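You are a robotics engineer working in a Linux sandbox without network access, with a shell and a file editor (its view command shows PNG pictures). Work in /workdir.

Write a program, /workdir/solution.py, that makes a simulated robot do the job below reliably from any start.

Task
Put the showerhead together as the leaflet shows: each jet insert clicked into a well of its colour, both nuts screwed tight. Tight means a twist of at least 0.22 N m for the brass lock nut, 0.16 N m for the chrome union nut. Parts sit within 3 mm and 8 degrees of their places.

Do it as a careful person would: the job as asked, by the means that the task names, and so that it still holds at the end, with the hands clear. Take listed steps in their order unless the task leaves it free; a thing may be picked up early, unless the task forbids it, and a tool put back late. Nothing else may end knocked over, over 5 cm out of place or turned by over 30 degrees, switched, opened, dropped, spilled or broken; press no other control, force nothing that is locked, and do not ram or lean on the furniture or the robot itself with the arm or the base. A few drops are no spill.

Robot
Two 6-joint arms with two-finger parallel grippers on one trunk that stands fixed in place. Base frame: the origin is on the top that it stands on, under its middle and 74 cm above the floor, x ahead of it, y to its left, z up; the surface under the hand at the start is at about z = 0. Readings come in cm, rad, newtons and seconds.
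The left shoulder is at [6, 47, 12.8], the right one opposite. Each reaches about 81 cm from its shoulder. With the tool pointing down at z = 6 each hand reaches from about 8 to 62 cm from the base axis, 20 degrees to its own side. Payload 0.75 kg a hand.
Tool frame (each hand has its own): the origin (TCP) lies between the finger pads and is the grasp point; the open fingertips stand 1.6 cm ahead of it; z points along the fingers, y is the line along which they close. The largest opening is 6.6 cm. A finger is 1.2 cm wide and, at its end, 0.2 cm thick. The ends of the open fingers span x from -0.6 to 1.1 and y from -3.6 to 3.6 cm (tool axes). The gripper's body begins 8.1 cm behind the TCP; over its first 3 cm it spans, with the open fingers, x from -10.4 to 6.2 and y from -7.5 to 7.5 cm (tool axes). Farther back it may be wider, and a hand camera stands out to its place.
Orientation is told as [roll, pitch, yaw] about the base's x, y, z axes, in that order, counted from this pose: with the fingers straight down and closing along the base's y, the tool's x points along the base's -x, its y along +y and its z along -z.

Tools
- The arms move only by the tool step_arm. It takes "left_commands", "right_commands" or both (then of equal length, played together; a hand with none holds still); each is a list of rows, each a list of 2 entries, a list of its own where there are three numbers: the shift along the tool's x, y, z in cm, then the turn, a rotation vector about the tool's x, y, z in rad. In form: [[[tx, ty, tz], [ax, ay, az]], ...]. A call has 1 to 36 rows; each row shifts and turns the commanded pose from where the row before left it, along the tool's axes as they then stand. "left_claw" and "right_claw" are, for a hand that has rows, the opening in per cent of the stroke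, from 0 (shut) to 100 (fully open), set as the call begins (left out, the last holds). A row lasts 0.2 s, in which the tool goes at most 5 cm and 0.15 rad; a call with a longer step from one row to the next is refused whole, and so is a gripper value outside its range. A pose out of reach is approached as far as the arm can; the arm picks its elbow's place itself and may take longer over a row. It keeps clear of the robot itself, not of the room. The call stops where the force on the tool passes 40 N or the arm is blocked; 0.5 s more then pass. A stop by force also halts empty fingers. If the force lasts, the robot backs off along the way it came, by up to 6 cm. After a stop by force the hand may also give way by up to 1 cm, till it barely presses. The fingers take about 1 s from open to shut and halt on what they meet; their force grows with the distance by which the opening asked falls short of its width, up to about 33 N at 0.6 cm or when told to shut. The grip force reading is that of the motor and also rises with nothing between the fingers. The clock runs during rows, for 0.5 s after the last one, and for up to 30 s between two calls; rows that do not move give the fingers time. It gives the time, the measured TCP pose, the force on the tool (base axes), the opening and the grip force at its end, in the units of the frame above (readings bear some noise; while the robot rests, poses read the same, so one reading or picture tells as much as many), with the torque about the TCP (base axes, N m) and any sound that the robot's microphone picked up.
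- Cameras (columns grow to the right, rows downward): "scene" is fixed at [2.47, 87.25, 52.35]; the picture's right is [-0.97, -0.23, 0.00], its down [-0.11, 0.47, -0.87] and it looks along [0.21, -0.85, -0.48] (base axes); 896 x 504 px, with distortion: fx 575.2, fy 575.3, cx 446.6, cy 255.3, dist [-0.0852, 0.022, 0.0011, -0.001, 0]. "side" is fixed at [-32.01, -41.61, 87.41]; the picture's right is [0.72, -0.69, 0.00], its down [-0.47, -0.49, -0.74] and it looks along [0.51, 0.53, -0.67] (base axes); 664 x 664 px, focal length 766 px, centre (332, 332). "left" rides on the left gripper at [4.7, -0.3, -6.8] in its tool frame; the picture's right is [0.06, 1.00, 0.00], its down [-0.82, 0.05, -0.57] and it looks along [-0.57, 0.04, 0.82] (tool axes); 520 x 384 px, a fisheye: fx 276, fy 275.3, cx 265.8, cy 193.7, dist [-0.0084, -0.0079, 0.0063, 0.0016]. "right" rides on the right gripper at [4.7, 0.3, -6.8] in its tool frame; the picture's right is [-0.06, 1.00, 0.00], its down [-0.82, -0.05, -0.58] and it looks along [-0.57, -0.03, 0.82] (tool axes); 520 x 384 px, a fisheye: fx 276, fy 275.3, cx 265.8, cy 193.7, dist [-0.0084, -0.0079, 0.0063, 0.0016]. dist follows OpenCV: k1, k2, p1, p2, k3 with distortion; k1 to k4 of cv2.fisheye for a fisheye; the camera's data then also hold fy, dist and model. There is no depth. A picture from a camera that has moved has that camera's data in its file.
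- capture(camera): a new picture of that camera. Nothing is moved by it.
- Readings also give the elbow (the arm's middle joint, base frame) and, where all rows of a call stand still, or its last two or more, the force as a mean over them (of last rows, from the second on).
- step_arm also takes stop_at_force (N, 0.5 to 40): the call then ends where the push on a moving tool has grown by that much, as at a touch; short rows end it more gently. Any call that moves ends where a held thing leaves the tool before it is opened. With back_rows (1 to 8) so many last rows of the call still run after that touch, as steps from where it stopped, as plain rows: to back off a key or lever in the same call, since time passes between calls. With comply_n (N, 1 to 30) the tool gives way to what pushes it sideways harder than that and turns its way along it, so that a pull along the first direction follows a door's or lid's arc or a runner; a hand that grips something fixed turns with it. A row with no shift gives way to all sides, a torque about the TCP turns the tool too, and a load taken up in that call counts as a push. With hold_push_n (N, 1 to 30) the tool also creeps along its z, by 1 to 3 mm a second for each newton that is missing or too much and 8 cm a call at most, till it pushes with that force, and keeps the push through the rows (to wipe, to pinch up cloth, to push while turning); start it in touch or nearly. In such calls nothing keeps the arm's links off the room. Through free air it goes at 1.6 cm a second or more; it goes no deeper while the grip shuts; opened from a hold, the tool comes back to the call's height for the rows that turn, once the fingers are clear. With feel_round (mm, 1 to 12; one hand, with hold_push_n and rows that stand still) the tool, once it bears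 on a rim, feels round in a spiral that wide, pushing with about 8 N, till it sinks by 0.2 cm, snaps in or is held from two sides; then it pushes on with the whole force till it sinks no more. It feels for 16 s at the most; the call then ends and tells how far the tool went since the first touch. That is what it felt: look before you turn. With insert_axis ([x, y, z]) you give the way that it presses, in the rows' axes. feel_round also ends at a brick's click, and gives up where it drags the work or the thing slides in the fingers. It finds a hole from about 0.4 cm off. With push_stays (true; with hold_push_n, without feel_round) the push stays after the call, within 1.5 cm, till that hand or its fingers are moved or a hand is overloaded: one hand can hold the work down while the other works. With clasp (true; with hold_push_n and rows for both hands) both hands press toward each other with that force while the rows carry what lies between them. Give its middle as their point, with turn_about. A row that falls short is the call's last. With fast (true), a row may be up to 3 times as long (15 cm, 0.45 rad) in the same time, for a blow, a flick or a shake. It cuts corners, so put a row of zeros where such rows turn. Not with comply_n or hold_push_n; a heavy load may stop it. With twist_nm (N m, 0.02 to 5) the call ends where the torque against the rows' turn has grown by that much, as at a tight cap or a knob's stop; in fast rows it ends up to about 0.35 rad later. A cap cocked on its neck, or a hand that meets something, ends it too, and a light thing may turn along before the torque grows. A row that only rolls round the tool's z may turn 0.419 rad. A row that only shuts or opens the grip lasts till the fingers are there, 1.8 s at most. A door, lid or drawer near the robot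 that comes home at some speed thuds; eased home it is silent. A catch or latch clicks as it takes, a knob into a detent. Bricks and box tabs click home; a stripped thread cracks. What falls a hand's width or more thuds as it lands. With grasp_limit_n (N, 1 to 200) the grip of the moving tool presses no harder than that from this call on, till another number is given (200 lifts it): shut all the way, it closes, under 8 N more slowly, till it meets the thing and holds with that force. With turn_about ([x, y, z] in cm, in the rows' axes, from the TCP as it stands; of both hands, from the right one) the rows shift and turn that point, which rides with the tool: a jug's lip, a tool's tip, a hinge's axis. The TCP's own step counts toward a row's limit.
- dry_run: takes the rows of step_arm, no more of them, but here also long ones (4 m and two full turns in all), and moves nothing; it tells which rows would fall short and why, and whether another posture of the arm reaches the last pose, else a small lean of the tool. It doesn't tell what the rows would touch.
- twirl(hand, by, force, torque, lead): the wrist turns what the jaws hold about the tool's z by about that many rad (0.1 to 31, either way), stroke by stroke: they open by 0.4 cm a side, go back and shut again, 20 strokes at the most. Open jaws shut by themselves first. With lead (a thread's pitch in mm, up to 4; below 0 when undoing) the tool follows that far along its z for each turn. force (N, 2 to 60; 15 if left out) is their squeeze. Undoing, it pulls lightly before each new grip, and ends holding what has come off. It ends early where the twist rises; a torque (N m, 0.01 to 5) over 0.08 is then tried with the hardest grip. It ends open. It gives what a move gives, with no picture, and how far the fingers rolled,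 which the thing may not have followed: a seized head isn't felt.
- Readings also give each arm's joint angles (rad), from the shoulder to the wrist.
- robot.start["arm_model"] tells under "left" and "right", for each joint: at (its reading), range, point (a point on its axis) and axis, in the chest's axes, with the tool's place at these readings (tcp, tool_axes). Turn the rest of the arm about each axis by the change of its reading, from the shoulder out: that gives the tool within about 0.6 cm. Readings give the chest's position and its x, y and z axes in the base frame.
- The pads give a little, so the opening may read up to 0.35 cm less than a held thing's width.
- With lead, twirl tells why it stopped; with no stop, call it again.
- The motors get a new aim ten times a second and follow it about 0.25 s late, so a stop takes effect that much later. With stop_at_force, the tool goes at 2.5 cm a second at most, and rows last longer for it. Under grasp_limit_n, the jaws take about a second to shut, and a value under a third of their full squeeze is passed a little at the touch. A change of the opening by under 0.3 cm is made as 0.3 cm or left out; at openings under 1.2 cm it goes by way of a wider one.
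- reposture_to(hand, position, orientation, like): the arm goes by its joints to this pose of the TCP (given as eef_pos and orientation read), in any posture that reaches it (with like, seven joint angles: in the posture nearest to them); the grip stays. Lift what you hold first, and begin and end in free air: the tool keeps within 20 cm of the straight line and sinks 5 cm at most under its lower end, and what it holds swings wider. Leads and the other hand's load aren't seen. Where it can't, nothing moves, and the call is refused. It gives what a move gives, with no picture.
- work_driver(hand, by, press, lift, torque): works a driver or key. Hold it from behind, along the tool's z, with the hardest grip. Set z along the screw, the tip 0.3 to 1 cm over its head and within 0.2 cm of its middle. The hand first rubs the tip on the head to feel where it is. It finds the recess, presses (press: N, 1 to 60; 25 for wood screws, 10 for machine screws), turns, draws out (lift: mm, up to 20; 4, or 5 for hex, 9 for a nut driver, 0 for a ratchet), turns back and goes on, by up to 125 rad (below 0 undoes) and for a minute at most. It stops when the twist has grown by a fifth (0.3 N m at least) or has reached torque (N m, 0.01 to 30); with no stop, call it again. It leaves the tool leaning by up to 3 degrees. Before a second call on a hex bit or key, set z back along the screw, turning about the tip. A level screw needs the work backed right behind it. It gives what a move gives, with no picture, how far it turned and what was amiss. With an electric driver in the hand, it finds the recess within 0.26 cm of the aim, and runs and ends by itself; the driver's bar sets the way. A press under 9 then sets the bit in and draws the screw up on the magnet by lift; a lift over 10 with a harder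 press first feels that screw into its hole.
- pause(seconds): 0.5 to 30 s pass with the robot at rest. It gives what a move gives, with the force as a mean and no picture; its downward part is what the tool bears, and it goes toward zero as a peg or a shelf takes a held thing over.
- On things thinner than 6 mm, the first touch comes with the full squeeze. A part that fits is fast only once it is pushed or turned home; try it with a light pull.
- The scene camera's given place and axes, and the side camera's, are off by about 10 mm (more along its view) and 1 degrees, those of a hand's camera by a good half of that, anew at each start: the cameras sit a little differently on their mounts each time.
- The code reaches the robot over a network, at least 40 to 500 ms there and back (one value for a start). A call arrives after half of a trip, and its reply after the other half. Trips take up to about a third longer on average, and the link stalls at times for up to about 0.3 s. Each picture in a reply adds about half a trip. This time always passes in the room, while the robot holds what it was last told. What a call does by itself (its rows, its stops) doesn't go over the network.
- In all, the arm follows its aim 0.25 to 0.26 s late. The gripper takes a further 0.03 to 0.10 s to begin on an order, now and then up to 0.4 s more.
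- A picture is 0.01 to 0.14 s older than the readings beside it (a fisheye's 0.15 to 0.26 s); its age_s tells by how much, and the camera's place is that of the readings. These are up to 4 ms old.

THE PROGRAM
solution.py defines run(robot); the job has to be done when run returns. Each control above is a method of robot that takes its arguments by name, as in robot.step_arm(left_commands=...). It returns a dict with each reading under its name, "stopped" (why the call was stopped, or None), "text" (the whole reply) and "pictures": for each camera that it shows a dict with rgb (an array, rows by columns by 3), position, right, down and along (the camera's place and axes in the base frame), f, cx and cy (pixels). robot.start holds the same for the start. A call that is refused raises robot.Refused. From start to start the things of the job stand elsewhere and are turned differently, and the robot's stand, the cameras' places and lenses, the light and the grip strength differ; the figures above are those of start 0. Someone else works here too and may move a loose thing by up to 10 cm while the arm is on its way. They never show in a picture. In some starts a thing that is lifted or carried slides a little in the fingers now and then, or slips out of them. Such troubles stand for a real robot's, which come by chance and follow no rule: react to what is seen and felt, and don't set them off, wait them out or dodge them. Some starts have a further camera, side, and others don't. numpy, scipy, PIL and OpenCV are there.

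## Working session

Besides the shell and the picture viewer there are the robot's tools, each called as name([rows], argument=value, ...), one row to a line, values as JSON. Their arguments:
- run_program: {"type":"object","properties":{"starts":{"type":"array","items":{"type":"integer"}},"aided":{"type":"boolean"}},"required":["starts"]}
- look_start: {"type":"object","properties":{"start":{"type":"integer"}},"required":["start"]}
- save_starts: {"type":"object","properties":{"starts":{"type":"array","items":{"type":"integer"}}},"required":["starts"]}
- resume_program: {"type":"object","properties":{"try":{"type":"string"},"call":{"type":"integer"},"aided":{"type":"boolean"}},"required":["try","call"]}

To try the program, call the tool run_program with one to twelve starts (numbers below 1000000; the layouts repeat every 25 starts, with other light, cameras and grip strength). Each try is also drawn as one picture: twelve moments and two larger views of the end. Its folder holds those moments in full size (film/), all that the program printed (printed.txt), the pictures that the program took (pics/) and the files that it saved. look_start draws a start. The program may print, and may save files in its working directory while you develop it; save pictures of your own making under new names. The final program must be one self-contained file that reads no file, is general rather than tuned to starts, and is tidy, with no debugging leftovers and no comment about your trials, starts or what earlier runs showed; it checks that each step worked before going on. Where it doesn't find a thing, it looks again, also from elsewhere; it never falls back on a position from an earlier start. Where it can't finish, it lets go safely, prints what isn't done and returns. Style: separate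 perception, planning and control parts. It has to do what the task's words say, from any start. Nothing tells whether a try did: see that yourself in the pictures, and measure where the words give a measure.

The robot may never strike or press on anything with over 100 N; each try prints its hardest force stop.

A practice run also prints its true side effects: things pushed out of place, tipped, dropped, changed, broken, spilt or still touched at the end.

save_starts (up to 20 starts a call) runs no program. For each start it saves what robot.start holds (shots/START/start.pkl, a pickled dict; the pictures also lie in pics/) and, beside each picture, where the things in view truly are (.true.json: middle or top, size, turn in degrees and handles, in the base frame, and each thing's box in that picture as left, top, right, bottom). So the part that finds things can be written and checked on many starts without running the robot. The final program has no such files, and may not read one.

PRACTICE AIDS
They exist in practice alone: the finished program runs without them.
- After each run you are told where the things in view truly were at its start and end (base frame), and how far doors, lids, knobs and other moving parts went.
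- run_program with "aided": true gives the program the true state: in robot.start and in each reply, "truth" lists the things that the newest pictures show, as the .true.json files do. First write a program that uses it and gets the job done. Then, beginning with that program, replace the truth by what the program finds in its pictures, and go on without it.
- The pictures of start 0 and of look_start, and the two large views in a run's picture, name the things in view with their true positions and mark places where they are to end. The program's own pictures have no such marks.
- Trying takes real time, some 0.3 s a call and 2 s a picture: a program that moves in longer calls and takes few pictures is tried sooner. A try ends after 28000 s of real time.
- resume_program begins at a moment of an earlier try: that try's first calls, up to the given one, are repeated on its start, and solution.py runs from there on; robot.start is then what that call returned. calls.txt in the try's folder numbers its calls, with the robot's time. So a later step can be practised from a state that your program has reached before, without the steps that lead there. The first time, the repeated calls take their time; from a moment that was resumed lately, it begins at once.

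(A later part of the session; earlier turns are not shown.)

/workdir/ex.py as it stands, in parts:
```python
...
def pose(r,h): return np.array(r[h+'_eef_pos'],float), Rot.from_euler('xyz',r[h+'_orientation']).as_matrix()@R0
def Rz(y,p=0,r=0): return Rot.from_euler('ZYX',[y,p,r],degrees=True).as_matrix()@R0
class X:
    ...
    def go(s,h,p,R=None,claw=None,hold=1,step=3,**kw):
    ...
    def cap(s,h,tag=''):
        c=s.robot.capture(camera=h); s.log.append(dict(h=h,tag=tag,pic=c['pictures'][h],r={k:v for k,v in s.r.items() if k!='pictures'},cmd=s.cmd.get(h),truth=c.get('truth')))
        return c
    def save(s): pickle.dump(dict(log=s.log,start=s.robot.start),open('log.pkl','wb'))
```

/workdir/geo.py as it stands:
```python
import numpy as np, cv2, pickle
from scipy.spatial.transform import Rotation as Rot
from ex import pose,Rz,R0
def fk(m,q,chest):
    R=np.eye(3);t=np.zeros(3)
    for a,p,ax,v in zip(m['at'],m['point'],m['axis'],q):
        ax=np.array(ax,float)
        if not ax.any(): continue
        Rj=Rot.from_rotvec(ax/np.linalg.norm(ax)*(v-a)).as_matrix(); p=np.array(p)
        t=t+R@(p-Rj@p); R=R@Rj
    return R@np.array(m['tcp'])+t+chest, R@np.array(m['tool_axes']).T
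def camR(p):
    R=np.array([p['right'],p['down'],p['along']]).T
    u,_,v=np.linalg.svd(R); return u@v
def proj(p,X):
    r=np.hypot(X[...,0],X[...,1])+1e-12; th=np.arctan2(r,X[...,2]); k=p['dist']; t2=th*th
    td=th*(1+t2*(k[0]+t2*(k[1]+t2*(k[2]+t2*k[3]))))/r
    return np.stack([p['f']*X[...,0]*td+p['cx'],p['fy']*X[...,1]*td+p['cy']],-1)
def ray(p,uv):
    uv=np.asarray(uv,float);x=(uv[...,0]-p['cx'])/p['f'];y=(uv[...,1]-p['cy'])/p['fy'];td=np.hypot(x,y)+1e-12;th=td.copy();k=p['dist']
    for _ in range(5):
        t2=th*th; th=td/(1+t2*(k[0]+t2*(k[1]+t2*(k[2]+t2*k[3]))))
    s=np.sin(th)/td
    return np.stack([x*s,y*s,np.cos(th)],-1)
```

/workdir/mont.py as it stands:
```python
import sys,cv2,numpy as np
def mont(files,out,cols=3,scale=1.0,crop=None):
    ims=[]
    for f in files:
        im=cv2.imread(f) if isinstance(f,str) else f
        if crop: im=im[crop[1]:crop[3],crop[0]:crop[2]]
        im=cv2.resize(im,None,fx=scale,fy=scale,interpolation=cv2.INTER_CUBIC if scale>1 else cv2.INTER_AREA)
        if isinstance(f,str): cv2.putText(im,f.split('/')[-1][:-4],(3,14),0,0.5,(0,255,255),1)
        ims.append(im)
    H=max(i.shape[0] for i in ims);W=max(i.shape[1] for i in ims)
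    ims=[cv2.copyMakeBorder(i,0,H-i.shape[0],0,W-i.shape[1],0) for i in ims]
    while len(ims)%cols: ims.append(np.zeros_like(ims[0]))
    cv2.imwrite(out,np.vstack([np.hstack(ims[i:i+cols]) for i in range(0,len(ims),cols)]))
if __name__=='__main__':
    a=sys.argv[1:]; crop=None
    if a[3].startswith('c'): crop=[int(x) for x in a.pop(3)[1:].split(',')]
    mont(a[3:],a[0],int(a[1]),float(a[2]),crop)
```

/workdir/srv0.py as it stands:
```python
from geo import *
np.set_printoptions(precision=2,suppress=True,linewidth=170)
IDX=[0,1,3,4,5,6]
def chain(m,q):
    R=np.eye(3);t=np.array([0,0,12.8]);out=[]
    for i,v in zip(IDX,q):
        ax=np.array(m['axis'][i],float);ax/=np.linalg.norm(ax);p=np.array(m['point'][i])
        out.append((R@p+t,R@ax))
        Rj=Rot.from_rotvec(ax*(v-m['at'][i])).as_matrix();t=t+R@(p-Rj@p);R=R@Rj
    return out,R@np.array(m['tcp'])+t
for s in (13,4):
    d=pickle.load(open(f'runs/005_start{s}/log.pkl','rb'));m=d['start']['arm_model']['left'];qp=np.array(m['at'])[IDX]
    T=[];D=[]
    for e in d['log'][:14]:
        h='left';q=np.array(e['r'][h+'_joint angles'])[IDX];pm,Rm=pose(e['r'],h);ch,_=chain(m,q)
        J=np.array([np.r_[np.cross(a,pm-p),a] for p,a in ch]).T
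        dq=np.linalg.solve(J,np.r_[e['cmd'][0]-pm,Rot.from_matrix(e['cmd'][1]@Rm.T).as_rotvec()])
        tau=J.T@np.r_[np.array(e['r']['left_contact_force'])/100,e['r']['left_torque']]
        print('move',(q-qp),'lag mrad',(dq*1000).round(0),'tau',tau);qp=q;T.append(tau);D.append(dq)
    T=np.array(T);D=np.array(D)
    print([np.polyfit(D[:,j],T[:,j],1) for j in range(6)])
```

```bash
cd /workdir; cat > srv1.py <<'EOF'
from geo import *
import glob
exec(open('srv0.py').read().split('for s in')[0])
D=sorted(glob.glob('runs/*_start9'))[-1]
d=pickle.load(open(D+'/log.pkl','rb'));L=pickle.load(open(D+'/L.pkl','rb'));m=d['start']['arm_model']['left']
for e in d['log']: print(e['pic']['position'],e['pic']['along']*100,e['r']['left_eef_pos'],e['r']['left_orientation'])
B=np.array([[22/36.4,-29/36.4,0],[29/36.4,22/36.4,0],[0,0,1]])
q0=None
for c,r in L[1:]:
    h='left';q=np.array(r[h+'_joint angles'])[IDX];pm,Rm=pose(r,h);ch,_=chain(m,q)
    if q0 is None:q0=q
    J=np.array([np.r_[np.cross(a,pm-p),a] for p,a in ch]).T
    dq=np.linalg.solve(J,np.r_[c[0]-pm,Rot.from_matrix(c[1]@Rm.T).as_rotvec()])
    print((B@(c[0]-[28,18,8])*10).round(1),(B@(pm-[28,18,8])*10).round(1),((q-q0)*1000).round().astype(int),(dq*1000).round().astype(int),(B@r['left_contact_force']).round(0).astype(int))
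EOF
python3 srv1.py | tr -s ' '
```

```text
[24.49 21.33 14.96] [ 43.75 -37.83 -81.58] [28.23, 18.22, 8.18] [0.011, -0.003, -0.785]
[24.47 21.35 14.92] [ 43.7 -37.76 -81.64] [28.21, 18.24, 8.13] [0.011, -0.003, -0.785]
[24.48 21.35 14.89] [ 43.65 -37.68 -81.7 ] [28.21, 18.25, 8.08] [0.011, -0.002, -0.785]
[0. 0. 0.] [-0.4 3.2 1.8] [0 0 0 0 0 0] [ 2 5 0 13 -4 -4] [1 1 1]
[0. 0. 0.] [-0.6 3.1 1.3] [2 0 2 0 0 0] [ 2 5 -2 13 -2 -4] [0 0 1]
[0. 0. 0.] [-0.7 3.2 0.8] [2 0 3 0 0 0] [ 3 4 -2 13 -1 -4] [1 0 2]
[0. 0. 0.] [-1.3 3. 0.2] [2 2 3 0 0 2] [ 3 4 -5 11 1 -4] [0 0 1]
[-0. 1. 0.] [-1.3 3. 0.1] [2 2 3 0 0 2] [ 0 3 -4 11 -1 -6] [0 0 0]
[-0. 2. 0.] [-1.3 3. 0. ] [2 2 3 0 0 2] [-3 3 -4 11 0 -9] [ 0 -1 0]
[-0. 3. 0.] [-1.4 4.2 -0.1] [-2 3 3 0 0 0] [-2 3 -5 11 0 -9] [-1 1 0]
[-0. 4. 0.] [-1.4 5.2 -0.1] [-5 3 3 0 0 -4] [-2 3 -5 11 0 -9] [-1 0 1]
[-0. 5. 0.] [-1.3 6. -0.1] [-7 3 3 0 -1 -7] [-3 3 -4 11 0 -9] [0 0 1]
[-0. 6. 0.] [-1.5 7. -0.2] [-10 3 3 0 -1 -9] [-3 3 -5 11 1 -9] [0 0 0]
[-0. 5. 0.] [-1.5 7. -0.3] [-10 3 3 0 0 -9] [ 0 3 -5 11 1 -6] [-1 -1 0]
[-0. 4. 0.] [-1.5 7. -0.3] [-10 3 3 0 0 -9] [ 3 2 -4 11 -1 -3] [0 0 0]
[-0. 3. 0.] [-1.4 6.6 -0.3] [-9 3 3 0 0 -7] [ 5 2 -3 11 -1 -2] [0 1 0]
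[-0. 2. 0.] [-1.2 5.4 -0.4] [-5 3 3 0 0 -5] [ 4 1 -3 11 -1 -2] [-1 1 0]
[-0. 1. 0.] [-1.2 5. -0.4] [-5 3 3 0 0 -4] [ 6 1 -3 11 -1 -1] [-2 0 0]
[0. 0. 0.] [-1.3 3.9 -0.4] [-2 5 3 0 0 0] [ 5 1 -3 11 -1 -1] [-1 0 0]
[ 0. -1. 0.] [-1.3 3.6 -0.4] [0 5 3 0 0 2] [ 7 1 -3 11 -1 -1] [-1 0 1]
[ 0. -2. 0.] [-1. 2. -0.4] [4 5 2 0 0 7] [ 6 0 -2 11 -2 -3] [-1 0 0]
[ 0. -3. 0.] [-0.9 0.6 -0.6] [ 9 5 2 0 0 10] [ 5 0 -2 11 -1 -4] [0 0 0]
[ 0. -4. 0.] [-0.9 0.2 -0.6] [ 9 5 2 0 0 10] [ 6 0 -2 11 -1 -2] [-1 0 0]
[ 0. -5. 0.] [-0.8 -0.9 -0.5] [12 5 2 0 0 12] [ 6 0 -1 11 -2 0] [-2 -1 0]
[ 0. -6. 0.] [-0.7 -2.6 -0.5] [16 5 2 0 0 17] [ 4 -1 -1 11 -2 -2] [-1 0 0]
[ 0. -5. 0.] [-0.7 -2.6 -0.5] [16 5 2 0 0 17] [ 1 -1 -1 11 -2 -5] [-2 0 0]
[ 0. -4. 0.] [-0.7 -2.6 -0.5] [16 7 2 0 0 17] [-1 -1 -1 11 -2 -8] [0 0 0]
[ 0. -3. 0.] [-0.7 -1.6 -0.5] [14 7 2 0 0 16] [-1 -1 -1 11 -2 -8] [0 1 1]
[ 0. -2. 0.] [-0.9 -0.6 -0.7] [11 7 2 0 0 12] [-1 0 -2 11 -1 -8] [0 1 1]
[ 0. -1. 0.] [-0.8 0.7 -0.7] [ 7 7 2 0 0 10] [ -1 -1 -2 12 -1 -10] [0 0 1]
[0. 0. 0.] [-0.9 1.2 -0.8] [7 7 2 0 0 9] [ -3 -1 -2 12 -1 -12] [-1 0 0]
[1.5 0. 0. ] [-0.9 1.9 -1.2] [5 7 2 0 0 7] [ 0 3 -8 12 1 -9] [-2 1 -1]
[3. 0. 0.] [-0.4 1.9 -1.4] [ 4 10 0 0 0 7] [ 0 5 -12 12 3 -9] [-3 0 0]
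[4.5 0. 0. ] [ 1.3 1.9 -2.2] [ 4 16 -7 0 0 7] [ -1 3 -13 12 5 -9] [-3 0 -1]
[6. 0. 0.] [ 3.2 2. -2.6] [ 4 23 -14 0 2 7] [ 0 2 -12 12 6 -9] [-3 0 0]
[7.5 0. 0. ] [ 4.5 2. -1.8] [ 4 24 -19 0 6 5] [ 0 3 -11 12 4 -9] [-2 0 0]
[9. 0. 0.] [ 5.7 2.1 -2.2] [ 4 28 -25 0 6 5] [ 0 4 -13 12 5 -9] [-2 1 0]
[7.5 0. 0. ] [ 6.1 2. -2.2] [ 4 30 -25 0 6 5] [ 0 -2 -6 12 3 -9] [-1 0 0]
[6. 0. 0.] [ 6.1 2. -2.2] [ 4 30 -25 0 6 7] [ 0 -6 0 12 1 -9] [ 1 -1 1]
[4.5 0. 0. ] [ 5.9 2.1 -2.3] [ 4 30 -25 0 6 7] [ 0 -10 5 12 0 -9] [ 2 0 -1]
[3. 0. 0.] [ 3.3 2. -4.2] [ 4 30 -18 0 6 7] [ 0 -15 5 11 -4 -9] [ 3 -1 1]
[1.5 0. 0. ] [ 0.9 2.2 -6.1] [ 4 30 -11 0 6 7] [ 1 -19 3 11 -3 -7] [ 3 0 -1]
[0. 0. 0.] [-0.2 2. -5.9] [ 4 24 -5 0 4 7] [ 0 -20 5 11 -4 -8] [2 0 0]
[-1.5 -0. 0. ] [-1.9 2. -6.7] [ 4 23 2 0 0 7] [ -1 -22 4 13 -3 -10] [2 0 0]
[-3. -0. 0.] [-4.2 1.8 -6. ] [ 4 16 10 0 0 7] [ -1 -18 2 13 -5 -10] [3 0 0]
[-4.5 -0. 0. ] [-5.1 2. -6.4] [ 4 12 14 0 -1 7] [ -1 -21 4 13 -4 -10] [3 0 0]
[-6. -0. 0.] [-6.5 2. -6.1] [ 4 7 21 0 -3 7] [ 0 -20 3 11 -3 -8] [ 3 -1 -1]
[-7.5 -0. 0. ] [-7.3 1.8 -5.9] [ 5 5 23 0 -3 7] [ 0 -21 7 10 -5 -8] [3 0 0]
[-9. -0. 0.] [-9.4 1.9 -5.6] [ 5 -2 31 0 -5 7] [ 0 -19 5 10 -5 -8] [3 0 0]
[-7.5 -0. 0. ] [-9.5 2. -5.6] [ 4 -2 31 0 -5 7] [ 0 -15 -2 11 -3 -8] [ 1 -1 1]
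[-6. -0. 0.] [-9.5 2. -5.5] [ 4 -2 31 0 -5 7] [ 0 -10 -8 11 -2 -8] [2 0 0]
[-4.5 -0. 0. ] [-8.8 2. -4.8] [ 4 -4 30 0 -5 7] [ 0 -6 -11 11 -1 -8] [ 0 0 -1]
[-3. -0. 0.] [-6.4 1.8 -2.7] [ 4 -4 23 0 -5 7] [ -1 0 -10 12 1 -10] [-2 0 0]
[-1.5 -0. 0. ] [-5. 2.2 -1.8] [ 4 -2 17 0 -5 7] [ 0 4 -12 12 2 -8] [-3 0 -1]
[0. 0. 0.] [-3.3 2.1 -2. ] [ 4 2 12 0 -3 7] [ 0 3 -12 12 3 -9] [-3 0 0]
[0. 0. 2.5] [-3.6 2.1 -1.6] [ 4 2 10 0 2 7] [ 0 -1 -15 12 7 -9] [-3 -1 -1]
[0. 0. 5.] [-3.4 2.2 0.3] [ 4 2 3 0 11 7] [ 0 -5 -11 13 3 -9] [-2 0 -1]
[0. 0. 7.5] [-4.2 2.3 1.1] [ 4 2 0 0 20 7] [ 0 -8 -13 12 4 -8] [ 0 1 -1]
[ 0. 0. 10.] [-3.7 2.3 3.2] [ 4 2 -7 0 30 7] [ 0 -11 -11 13 3 -9] [-1 0 -2]
[ 0. 0. 12.5] [-4.6 2.1 4. ] [ 4 2 -9 0 37 7] [ 0 -13 -14 12 4 -9] [ 0 1 -2]
[ 0. 0. 15.] [-4. 2.2 5.7] [ 4 2 -14 0 44 7] [ 0 -17 -12 12 3 -8] [-1 -1 -2]
[ 0. 0. 12.5] [-3.6 2.1 6. ] [ 4 0 -16 0 44 7] [ 0 -13 -7 12 -4 -8] [0 0 0]
[ 0. 0. 10.] [-2. 2.4 5.8] [ 4 0 -16 0 37 5] [ 1 -11 -2 11 -5 -7] [1 0 0]
[0. 0. 7.5] [-0.6 2.5 5.8] [ 4 0 -14 0 28 5] [ 1 -6 1 12 -4 -8] [2 0 1]
[0. 0. 5.] [-0. 2.3 4.9] [ 4 0 -11 0 20 5] [ 0 -2 3 12 -4 -8] [1 0 1]
[0. 0. 2.5] [0.5 2.1 3.8] [ 4 0 -7 0 11 5] [ 0 1 4 11 -4 -8] [1 0 0]
[0. 0. 0.] [0.3 2.3 1.7] [ 4 2 -2 0 2 5] [ 0 4 1 12 -1 -8] [ 1 -1 2]
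[ 0. 0. -2.5] [-0. 2.1 -0.5] [ 4 5 2 0 -5 5] [ 0 5 1 12 -3 -9] [0 0 2]
[ 0. 0. -5.] [ 0.4 2.3 -2.7] [ 4 10 3 0 -12 5] [ 1 4 3 12 -5 -8] [0 0 1]
[ 0. 0. -7.5] [ 0.2 2.4 -5.4] [ 4 14 10 0 -21 5] [ 1 4 2 12 -4 -8] [0 0 2]
[ 0. 0. -10.] [ 0.6 2.2 -8. ] [ 4 19 12 0 -29 5] [ 0 3 3 12 -4 -9] [ 1 -1 1]
[ 0. 0. -12.5] [ 0.9 2.3 -10.4] [ 4 23 16 0 -36 5] [ 1 2 5 12 -5 -9] [1 0 2]
[ 0. 0. -15.] [ 0.3 2.2 -12.6] [ 4 26 19 0 -43 5] [ 0 5 3 12 -5 -9] [0 0 2]
[ 0. 0. -12.5] [ 0.1 2.2 -13.1] [ 4 26 21 0 -43 5] [ 1 -1 -1 12 3 -9] [-1 0 0]
[ 0. 0. -10.] [ -0.9 2.4 -13.1] [ 4 26 21 0 -36 5] [ 2 -5 -5 11 6 -7] [-1 -1 0]
[ 0. 0. -7.5] [ -2.7 2.2 -12.9] [ 4 26 21 0 -28 5] [ 0 -9 -8 12 4 -9] [-1 1 -1]
[ 0. 0. -5.] [ -3.8 2.4 -12.6] [ 4 26 19 0 -21 5] [ 2 -13 -11 11 4 -7] [ 0 0 -2]
[ 0. 0. -2.5] [ -3.8 2.5 -11.2] [ 4 26 14 0 -12 5] [ 1 -18 -9 12 2 -8] [-1 -1 -1]
[0. 0. 0.] [-3.2 2.4 -9.4] [ 4 26 9 0 -3 5] [ 1 -22 -6 12 1 -8] [ 0 0 -2]
```

```bash
cd /workdir
cat > solution.py <<'EOF'
import sys,os; sys.path.insert(0,'/workdir')
from ex import *
def run(robot):
    sys.stdout=open('out.txt','w')
    x=X(robot)
    x.go('right',[30,-35,25],Rz(0))
    x.go('left',[30,25,22],Rz(0)); x.cap('left','cal')
    for p,y,pt,rl in [([33,10,20],0,20,0),([31,10,12],0,0,0),([33,12,12],-90,0,0),([33,12,12],-45,25,0),([30,14,12],-45,-20,0),([33,10,12],-45,0,20),([33,10,12],-45,0,-20),([33,22,14],-50,0,0)]:
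        x.go('left',p,Rz(y,pt,rl)); x.cap('left','cal')
    T={}
    for e in [robot.start]+x.log:
        for t in e['truth']: T[(t['name'],tuple(t['centre']))]=t
    def around(h,t,views):
        c=np.array(t['centre']);top=c[2]+t['size'][2]/2;sh=np.array([6,47 if h=='left' else -47])
        az=np.degrees(np.arctan2(*(c[:2]-sh)[::-1]))
        for dy,pt,back,up in views:
            y=az+dy;d=np.array([np.cos(np.radians(y)),np.sin(np.radians(y)),0])
            p=np.array([c[0],c[1],top+up])-d*back
            x.go(h,[p[0],p[1],max(p[2],11)],Rz(y,pt)); x.go(h,p,Rz(y,pt)); x.cap(h,t['name'])
        x.go(h,[p[0],p[1],12],Rz(az))
    for (n,c),t in T.items():
        if n in('brass lock nut','chrome union nut','red strainer','brass swivel','rubber washer','spreader disc') and t['tilt']<5:
            around('left',t,[(0,0,-1,2.5),(20,-35,0.5,2.5)])
        if n in('brass swivel','green jet insert','orange jet insert') and t['tilt']>80 and c[1]>0:
            around('left',t,[(-100,0,0,3),(-40,-20,0,3),(20,-20,0,3),(90,0,0,3),(140,0,0,3)])
    x.go('left',[38,22,16],Rz(0,-10));x.cap('left','leaf')
    x.go('left',[44,22,20],Rz(0,-10));x.cap('left','leaf')
    x.go('left',[44,12,20],Rz(0,-10));x.cap('left','leaf')
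    x.go('left',[30,40,25],Rz(0))
    for p,y,pt,rl in [([30,-5,22],0,0,0),([30,0,12],45,0,0),([30,-2,14],100,0,0),([30,-3,14],0,0,0),([27,-4,16],45,15,0),([30,0,14],45,-25,0),([31,-2,14],45,0,20),([31,-2,14],45,0,-20)]:
        x.go('right',p,Rz(y,pt,rl)); x.cap('right','cal')
    for (n,c),t in T.items():
        if n=='back shell': around('right',t,[(0,0,-1,2.5),(0,-40,1,1.5)])
        if 'insert' in n and t['tilt']>80 and c[1]<0: around('right',t,[(-100,0,0,3),(-40,-20,0,3),(20,-20,0,3),(90,0,0,3),(140,0,0,3)])
    x.save()
    sys.stdout.close(); sys.stdout=sys.__stdout__
EOF
```

```text
(no output)
```

run_program(starts=[1,13], aided=true)

```text
start 1: the program ran to its end; ended at 162 s after 100 calls; force stops 0; side effects: none; picture: runs/007_start1/film.png
truly, at the start (base frame, cm): spreader disc middle [38.6, 39.5, 1.8], turned -59.0 degrees; back shell middle [39.2, -11.5, 3.3], turned -90.0 degrees; rubber washer middle [41.5, 22.5, 2.1], turned -90.0 degrees; red strainer middle [7.7, 23.9, 0.7], turned -35.0 degrees; brass swivel middle [28.8, 46.7, 1.1], turned 8.0 degrees; orange jet insert middle [14.1, 2.9, 1.0], turned 118.0 degrees; green jet insert middle [28.0, -2.5, 1.9], turned -90.0 degrees; orange jet insert middle [18.4, -1.9, 1.4], turned -167.0 degrees; green jet insert middle [21.6, -19.2, 1.9], turned -70.0 degrees; orange jet insert middle [20.8, 14.4, 1.9], turned -24.0 degrees; green jet insert middle [20.7, 9.6, 1.9], turned 164.0 degrees; brass lock nut middle [26.3, 35.9, 2.2], turned 174.0 degrees; chrome union nut middle [23.4, 23.5, 2.5], turned -178.0 degrees; orange t-shirt middle [35.6, 61.8, 3.2], its own corners (two of the hem, then the upper outer ends) [[36.0, 53.9, 0.1], [35.2, 61.1,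 0.1], [45.4, 66.7, 0.1], [27.9, 56.3, 0.1]], the middle of its top edge [37.9, 70.2, 0.5], 20% lying open; face plate middle [33.1, 10.0, 4.6], turned -90.0 degrees; blue work board middle [33.0, 10.0, 1.1], turned -90.0 degrees
truly, at the end (base frame, cm): spreader disc middle [38.6, 39.5, 1.8], turned -59.0 degrees; back shell middle [38.3, -14.4, 3.3], turned -91.0 degrees; rubber washer middle [41.5, 22.5, 2.1], turned -90.0 degrees; red strainer middle [7.7, 23.9, 0.7], turned -35.0 degrees; brass swivel middle [28.8, 46.7, 1.1], turned 8.0 degrees; orange jet insert middle [14.1, 2.9, 1.0], turned 118.0 degrees; green jet insert middle [28.0, -2.5, 1.9], turned -90.0 degrees; orange jet insert middle [18.4, -1.9, 1.4], turned -167.0 degrees; green jet insert middle [21.6, -19.2, 1.9], turned -70.0 degrees; orange jet insert middle [20.8, 14.4, 1.9], turned -24.0 degrees; green jet insert middle [20.7, 9.6, 1.9], turned 164.0 degrees; brass lock nut middle [26.3, 35.9, 2.2], turned 174.0 degrees; chrome union nut middle [23.4, 23.5, 2.5], turned -178.0 degrees; face plate middle [33.1, 10.0, 4.6], turned -90.0 degrees; blue work board middle [33.0, 10.0, 1.1], turned -90.0 degrees; showerhead leaflet middle [60.8, 4.0, 13.3], turned -92.0 degrees

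start 13: the program ran to its end; ended at 199 s after 116 calls; force stops 0; side effects: none; picture: runs/007_start13/film.png
truly, at the start (base frame, cm): spreader disc middle [39.0, 32.5, 1.8], turned -90.0 degrees; back shell middle [39.2, -11.5, 3.3], turned -90.0 degrees; rubber washer middle [41.5, 22.5, 2.1], turned -90.0 degrees; red strainer middle [25.1, 35.9, 1.6], turned -102.0 degrees; brass swivel middle [27.7, 40.9, 3.1], turned 100.0 degrees; orange jet insert middle [11.8, -9.6, 1.0], turned 16.0 degrees; green jet insert middle [21.5, -19.0, 1.9], turned 47.0 degrees; orange jet insert middle [18.4, -6.2, 1.4], turned 171.0 degrees; green jet insert middle [17.2, 10.6, 1.2], turned 92.0 degrees; orange jet insert middle [30.4, -23.9, 1.2], turned -178.0 degrees; green jet insert middle [22.0, 14.8, 1.9], turned -91.0 degrees; brass lock nut middle [19.6, 28.1, 2.2], turned 71.0 degrees; chrome union nut middle [17.8, 34.3, 2.1], turned 108.0 degrees; face plate middle [33.1, 10.0, 4.6], turned -90.0 degrees; blue work board middle [33.0, 10.0, 1.1], turned -90.0 degrees; orange t-shirt middle [35.6, 61.8, 3.2], its own corners (two of the hem, then the upper outer ends) [[36.0, 53.9, 0.1], [35.2, 61.1, 0.1], [45.4, 66.7, 0.1], [27.9, 56.3, 0.1]], the middle of its top edge [37.9, 70.2, 0.5], 20% lying open
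truly, at the end (base frame, cm): spreader disc middle [39.0, 32.5, 1.8], turned -90.0 degrees; back shell middle [39.2, -11.5, 3.3], turned -90.0 degrees; rubber washer middle [41.5, 22.5, 2.1], turned -90.0 degrees; red strainer middle [25.1, 35.9, 1.6], turned -102.0 degrees; brass swivel middle [27.7, 40.9, 3.1], turned 100.0 degrees; orange jet insert middle [11.8, -9.6, 1.0], turned 16.0 degrees; green jet insert middle [21.5, -19.0, 1.9], turned 47.0 degrees; orange jet insert middle [18.4, -6.2, 1.4], turned 171.0 degrees; green jet insert middle [17.2, 10.6, 1.2], turned 92.0 degrees; orange jet insert middle [30.4, -23.9, 1.2], turned -178.0 degrees; green jet insert middle [22.0, 14.8, 1.9], turned -91.0 degrees; brass lock nut middle [19.6, 28.1, 2.2], turned 71.0 degrees; chrome union nut middle [17.8, 34.3, 2.1], turned 108.0 degrees; orange t-shirt middle [35.6, 61.8, 3.2], its own corners (two of the hem, then the upper outer ends) [[36.0, 53.9, 0.1], [35.2, 61.1, 0.1], [45.4, 66.7, 0.1], [27.9, 56.3, 0.1]], the middle of its top edge [37.9, 70.2, 0.5], 20% lying open; face plate middle [33.1, 10.0, 4.6], turned -90.0 degrees; mending box leaflet middle [36.9, -30.5, -18.2], turned -90.0 degrees
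```

```bash
cd /workdir; cat > show.py <<'EOF'
import sys,pickle,cv2
from mont import mont
d=pickle.load(open(sys.argv[1]+'/log.pkl','rb'));ims=[]
crop=[int(v) for v in sys.argv[3].split(',')];sc=float(sys.argv[4]);cols=int(sys.argv[5])
for i,e in enumerate(d['log']):
    if any(k in e['tag'] for k in sys.argv[2].split(',')):
        im=cv2.resize(e['pic']['rgb'][crop[1]:crop[3],crop[0]:crop[2],::-1],None,fx=sc,fy=sc,interpolation=cv2.INTER_CUBIC)
        cv2.putText(im,f"{i} {e['tag']}",(3,14),0,0.5,(0,255,255),1);ims.append(im)
mont(ims,'v/a.png',cols)
EOF
python3 show.py runs/007_start1 nut,strainer,swivel,washer,disc 170,50,370,250 1.9 5; cp v/a.png v/b.png;  python3 show.py runs/007_start13 insert,swivel,strainer,lock 190,70,350,230 2.3 5; grep -c . runs/007_start1/out.txt; tail -14 runs/007_start1/out.txt
```

```text
63
left [30. 40. 25.] err [ 0.3  -0.05 -0.05] [ 0.11 -0.4   0.  ] None 126.1 [2.0, -0.9, 0.6] 6.6 0.1
right [30. -5. 22.] err [ 0.05 -0.09 -0.28] [-0.92 -0.06  0.06] None 129.4 [-0.8, -3.1, -1.6] 6.6 0.2
right [30.  0. 12.] err [ 0.3  -0.26 -0.15] [-0.85 -0.44 -0.48] None 132.3 [-1.9, -1.3, -0.2] 6.6 0.1
right [30. -2. 14.] err [ 0.04  0.07 -1.47] [-1.95  0.17  0.37] None 135.4 [1.7, 4.0, 0.7] 6.6 0.0
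right [30. -3. 14.] err [-0.04  0.11 -1.36] [-1.89  0.39  0.58] None 139.7 [1.6, 4.5, 1.0] 6.6 0.1
right [27. -4. 16.] err [ 0.28 -0.16 -0.34] [-0.96 -0.53 -0.08] None 142.6 [-2.1, -4.6, -1.4] 6.6 0.1
right [30.  0. 14.] err [ 0.31 -0.04 -1.34] [-1.92  0.21 -0.11] None 145.2 [1.9, 2.7, -0.1] 6.6 0.1
right [31. -2. 14.] err [ 0.05 -0.23 -0.4 ] [-1.14 -0.57 -0.08] None 147.8 [-1.8, -2.5, -1.0] 6.6 0.1
right [31. -2. 14.] err [ 0.02 -0.13 -0.4 ] [-0.89  0.    0.21] None 150.6 [-2.6, -3.9, -1.1] 6.6 0.1
right [ 39.88 -10.77  11.  ] err [ 0.12 -0.06 -1.15] [-1.73  0.67  0.19] None 153.3 [3.3, 3.2, 0.7] 6.6 0.0
right [ 39.88 -10.77   8.15] err [ 0.14 -0.03 -0.04] [-0.76 -0.23  0.35] None 154.6 [0.9, 1.0, 0.4] 6.6 0.0
right [ 38.52 -12.23  11.  ] err [ 0.02 -0.06 -0.73] [-1.37  0.3   0.4 ] None 157.3 [3.4, 1.8, -0.3] 6.6 0.1
right [ 38.52 -12.23   7.15] err [0.15 0.02 0.33] [-0.48 -0.51  0.39] None 158.8 [0.3, -0.8, 2.1] 6.6 0.0
right [ 38.52 -12.23  12.  ] err [ 0.1  -0.34 -0.16] [-0.76 -0.23  0.01] None 161.5 [-2.5, -2.6, -0.4] 6.6 0.1
```

View /workdir/v/b.png

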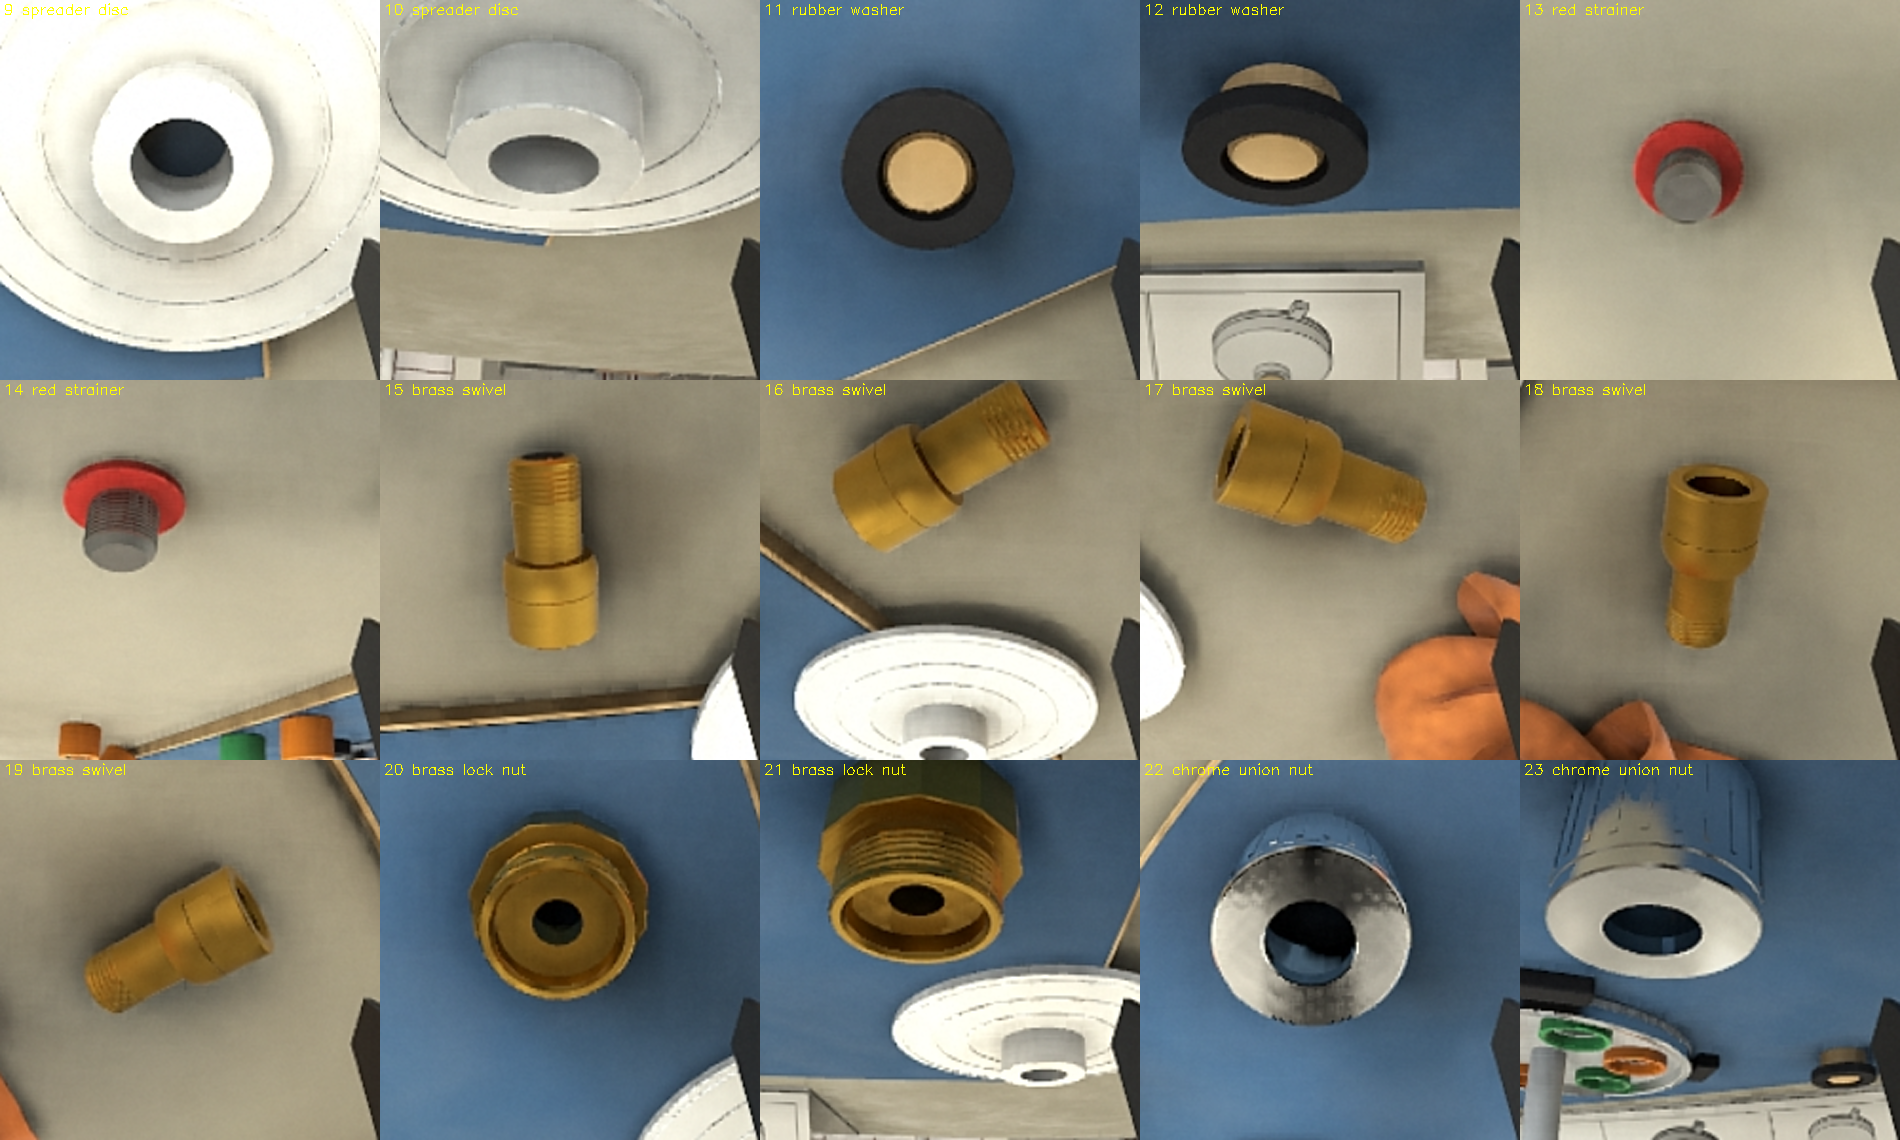

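View /workdir/v/a.png

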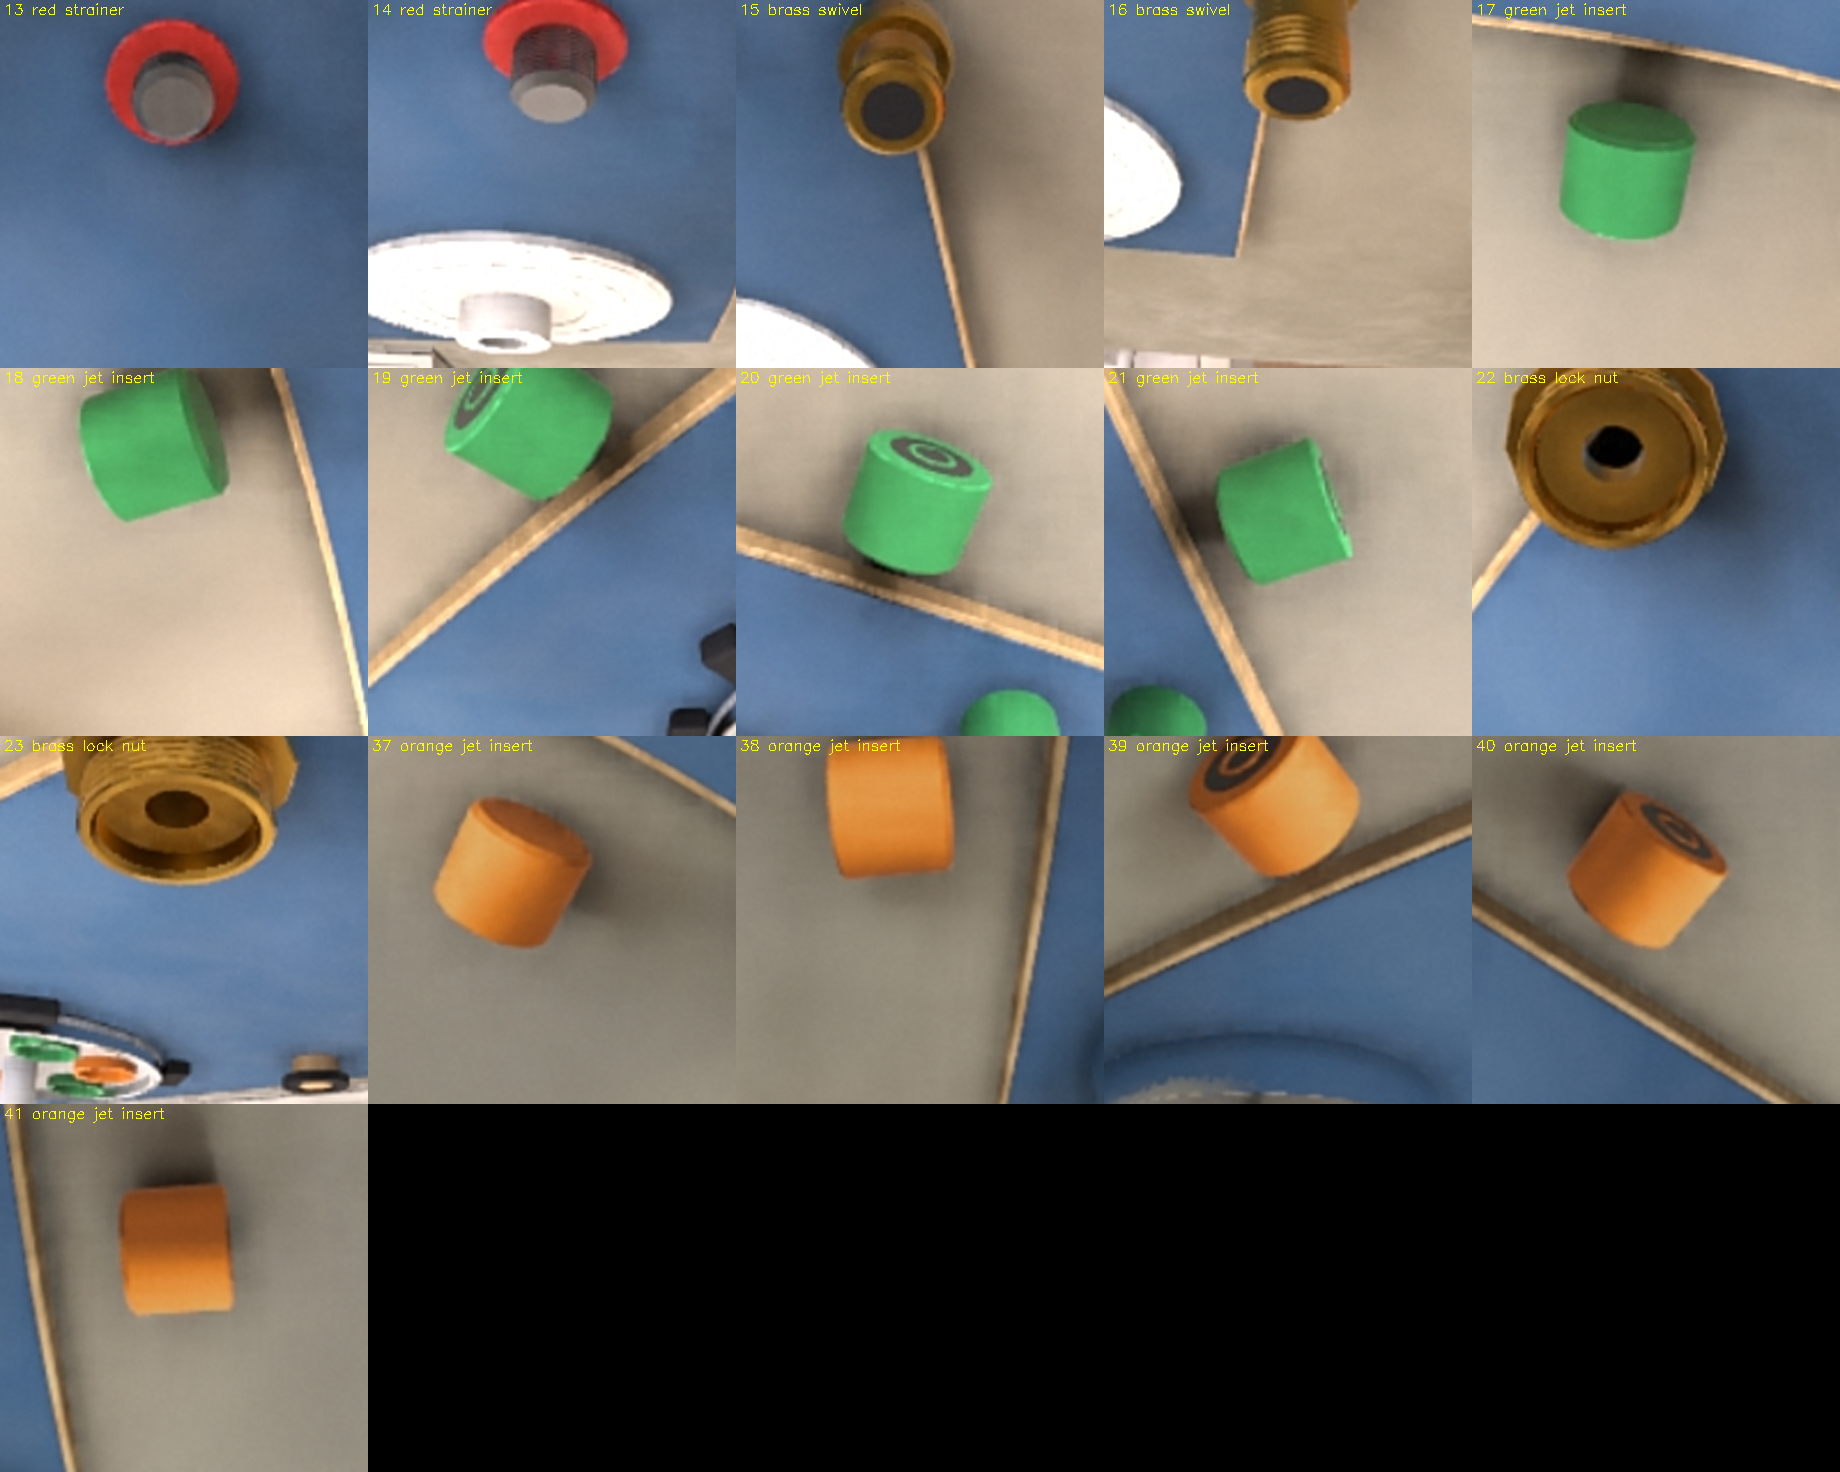

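```bash
cd /workdir; python3 -c "
import pickle
d=pickle.load(open('runs/007_start1/log.pkl','rb'))
for i,e in enumerate(d['log']):
    if e['h']=='right': print(i,e['tag'],[t['centre'] for t in e['truth'] if t['name']=='back shell'])
import cv2
from mont import mont
ims=[e['pic']['rgb'][::-1,::-1,::-1].copy() for e in d['log'] if e['tag']=='leaf'][:2]+[e['pic']['rgb'][...,::-1].copy() for e in d['log'] if e['tag']=='back shell']
mont(ims,'v/a.png',2,1.7)
"
```

```text
27 cal [[39.2, -11.5, 3.3]]
28 cal [[39.2, -11.5, 3.3]]
29 cal [[38.3, -14.4, 3.3]]
30 cal [[38.3, -14.4, 3.3]]
31 cal [[38.3, -14.4, 3.3]]
32 cal [[38.3, -14.4, 3.3]]
33 cal [[38.3, -14.4, 3.3]]
34 cal [[38.3, -14.4, 3.3]]
35 back shell [[38.3, -14.4, 3.3]]
36 back shell [[38.3, -14.4, 3.3]]
```

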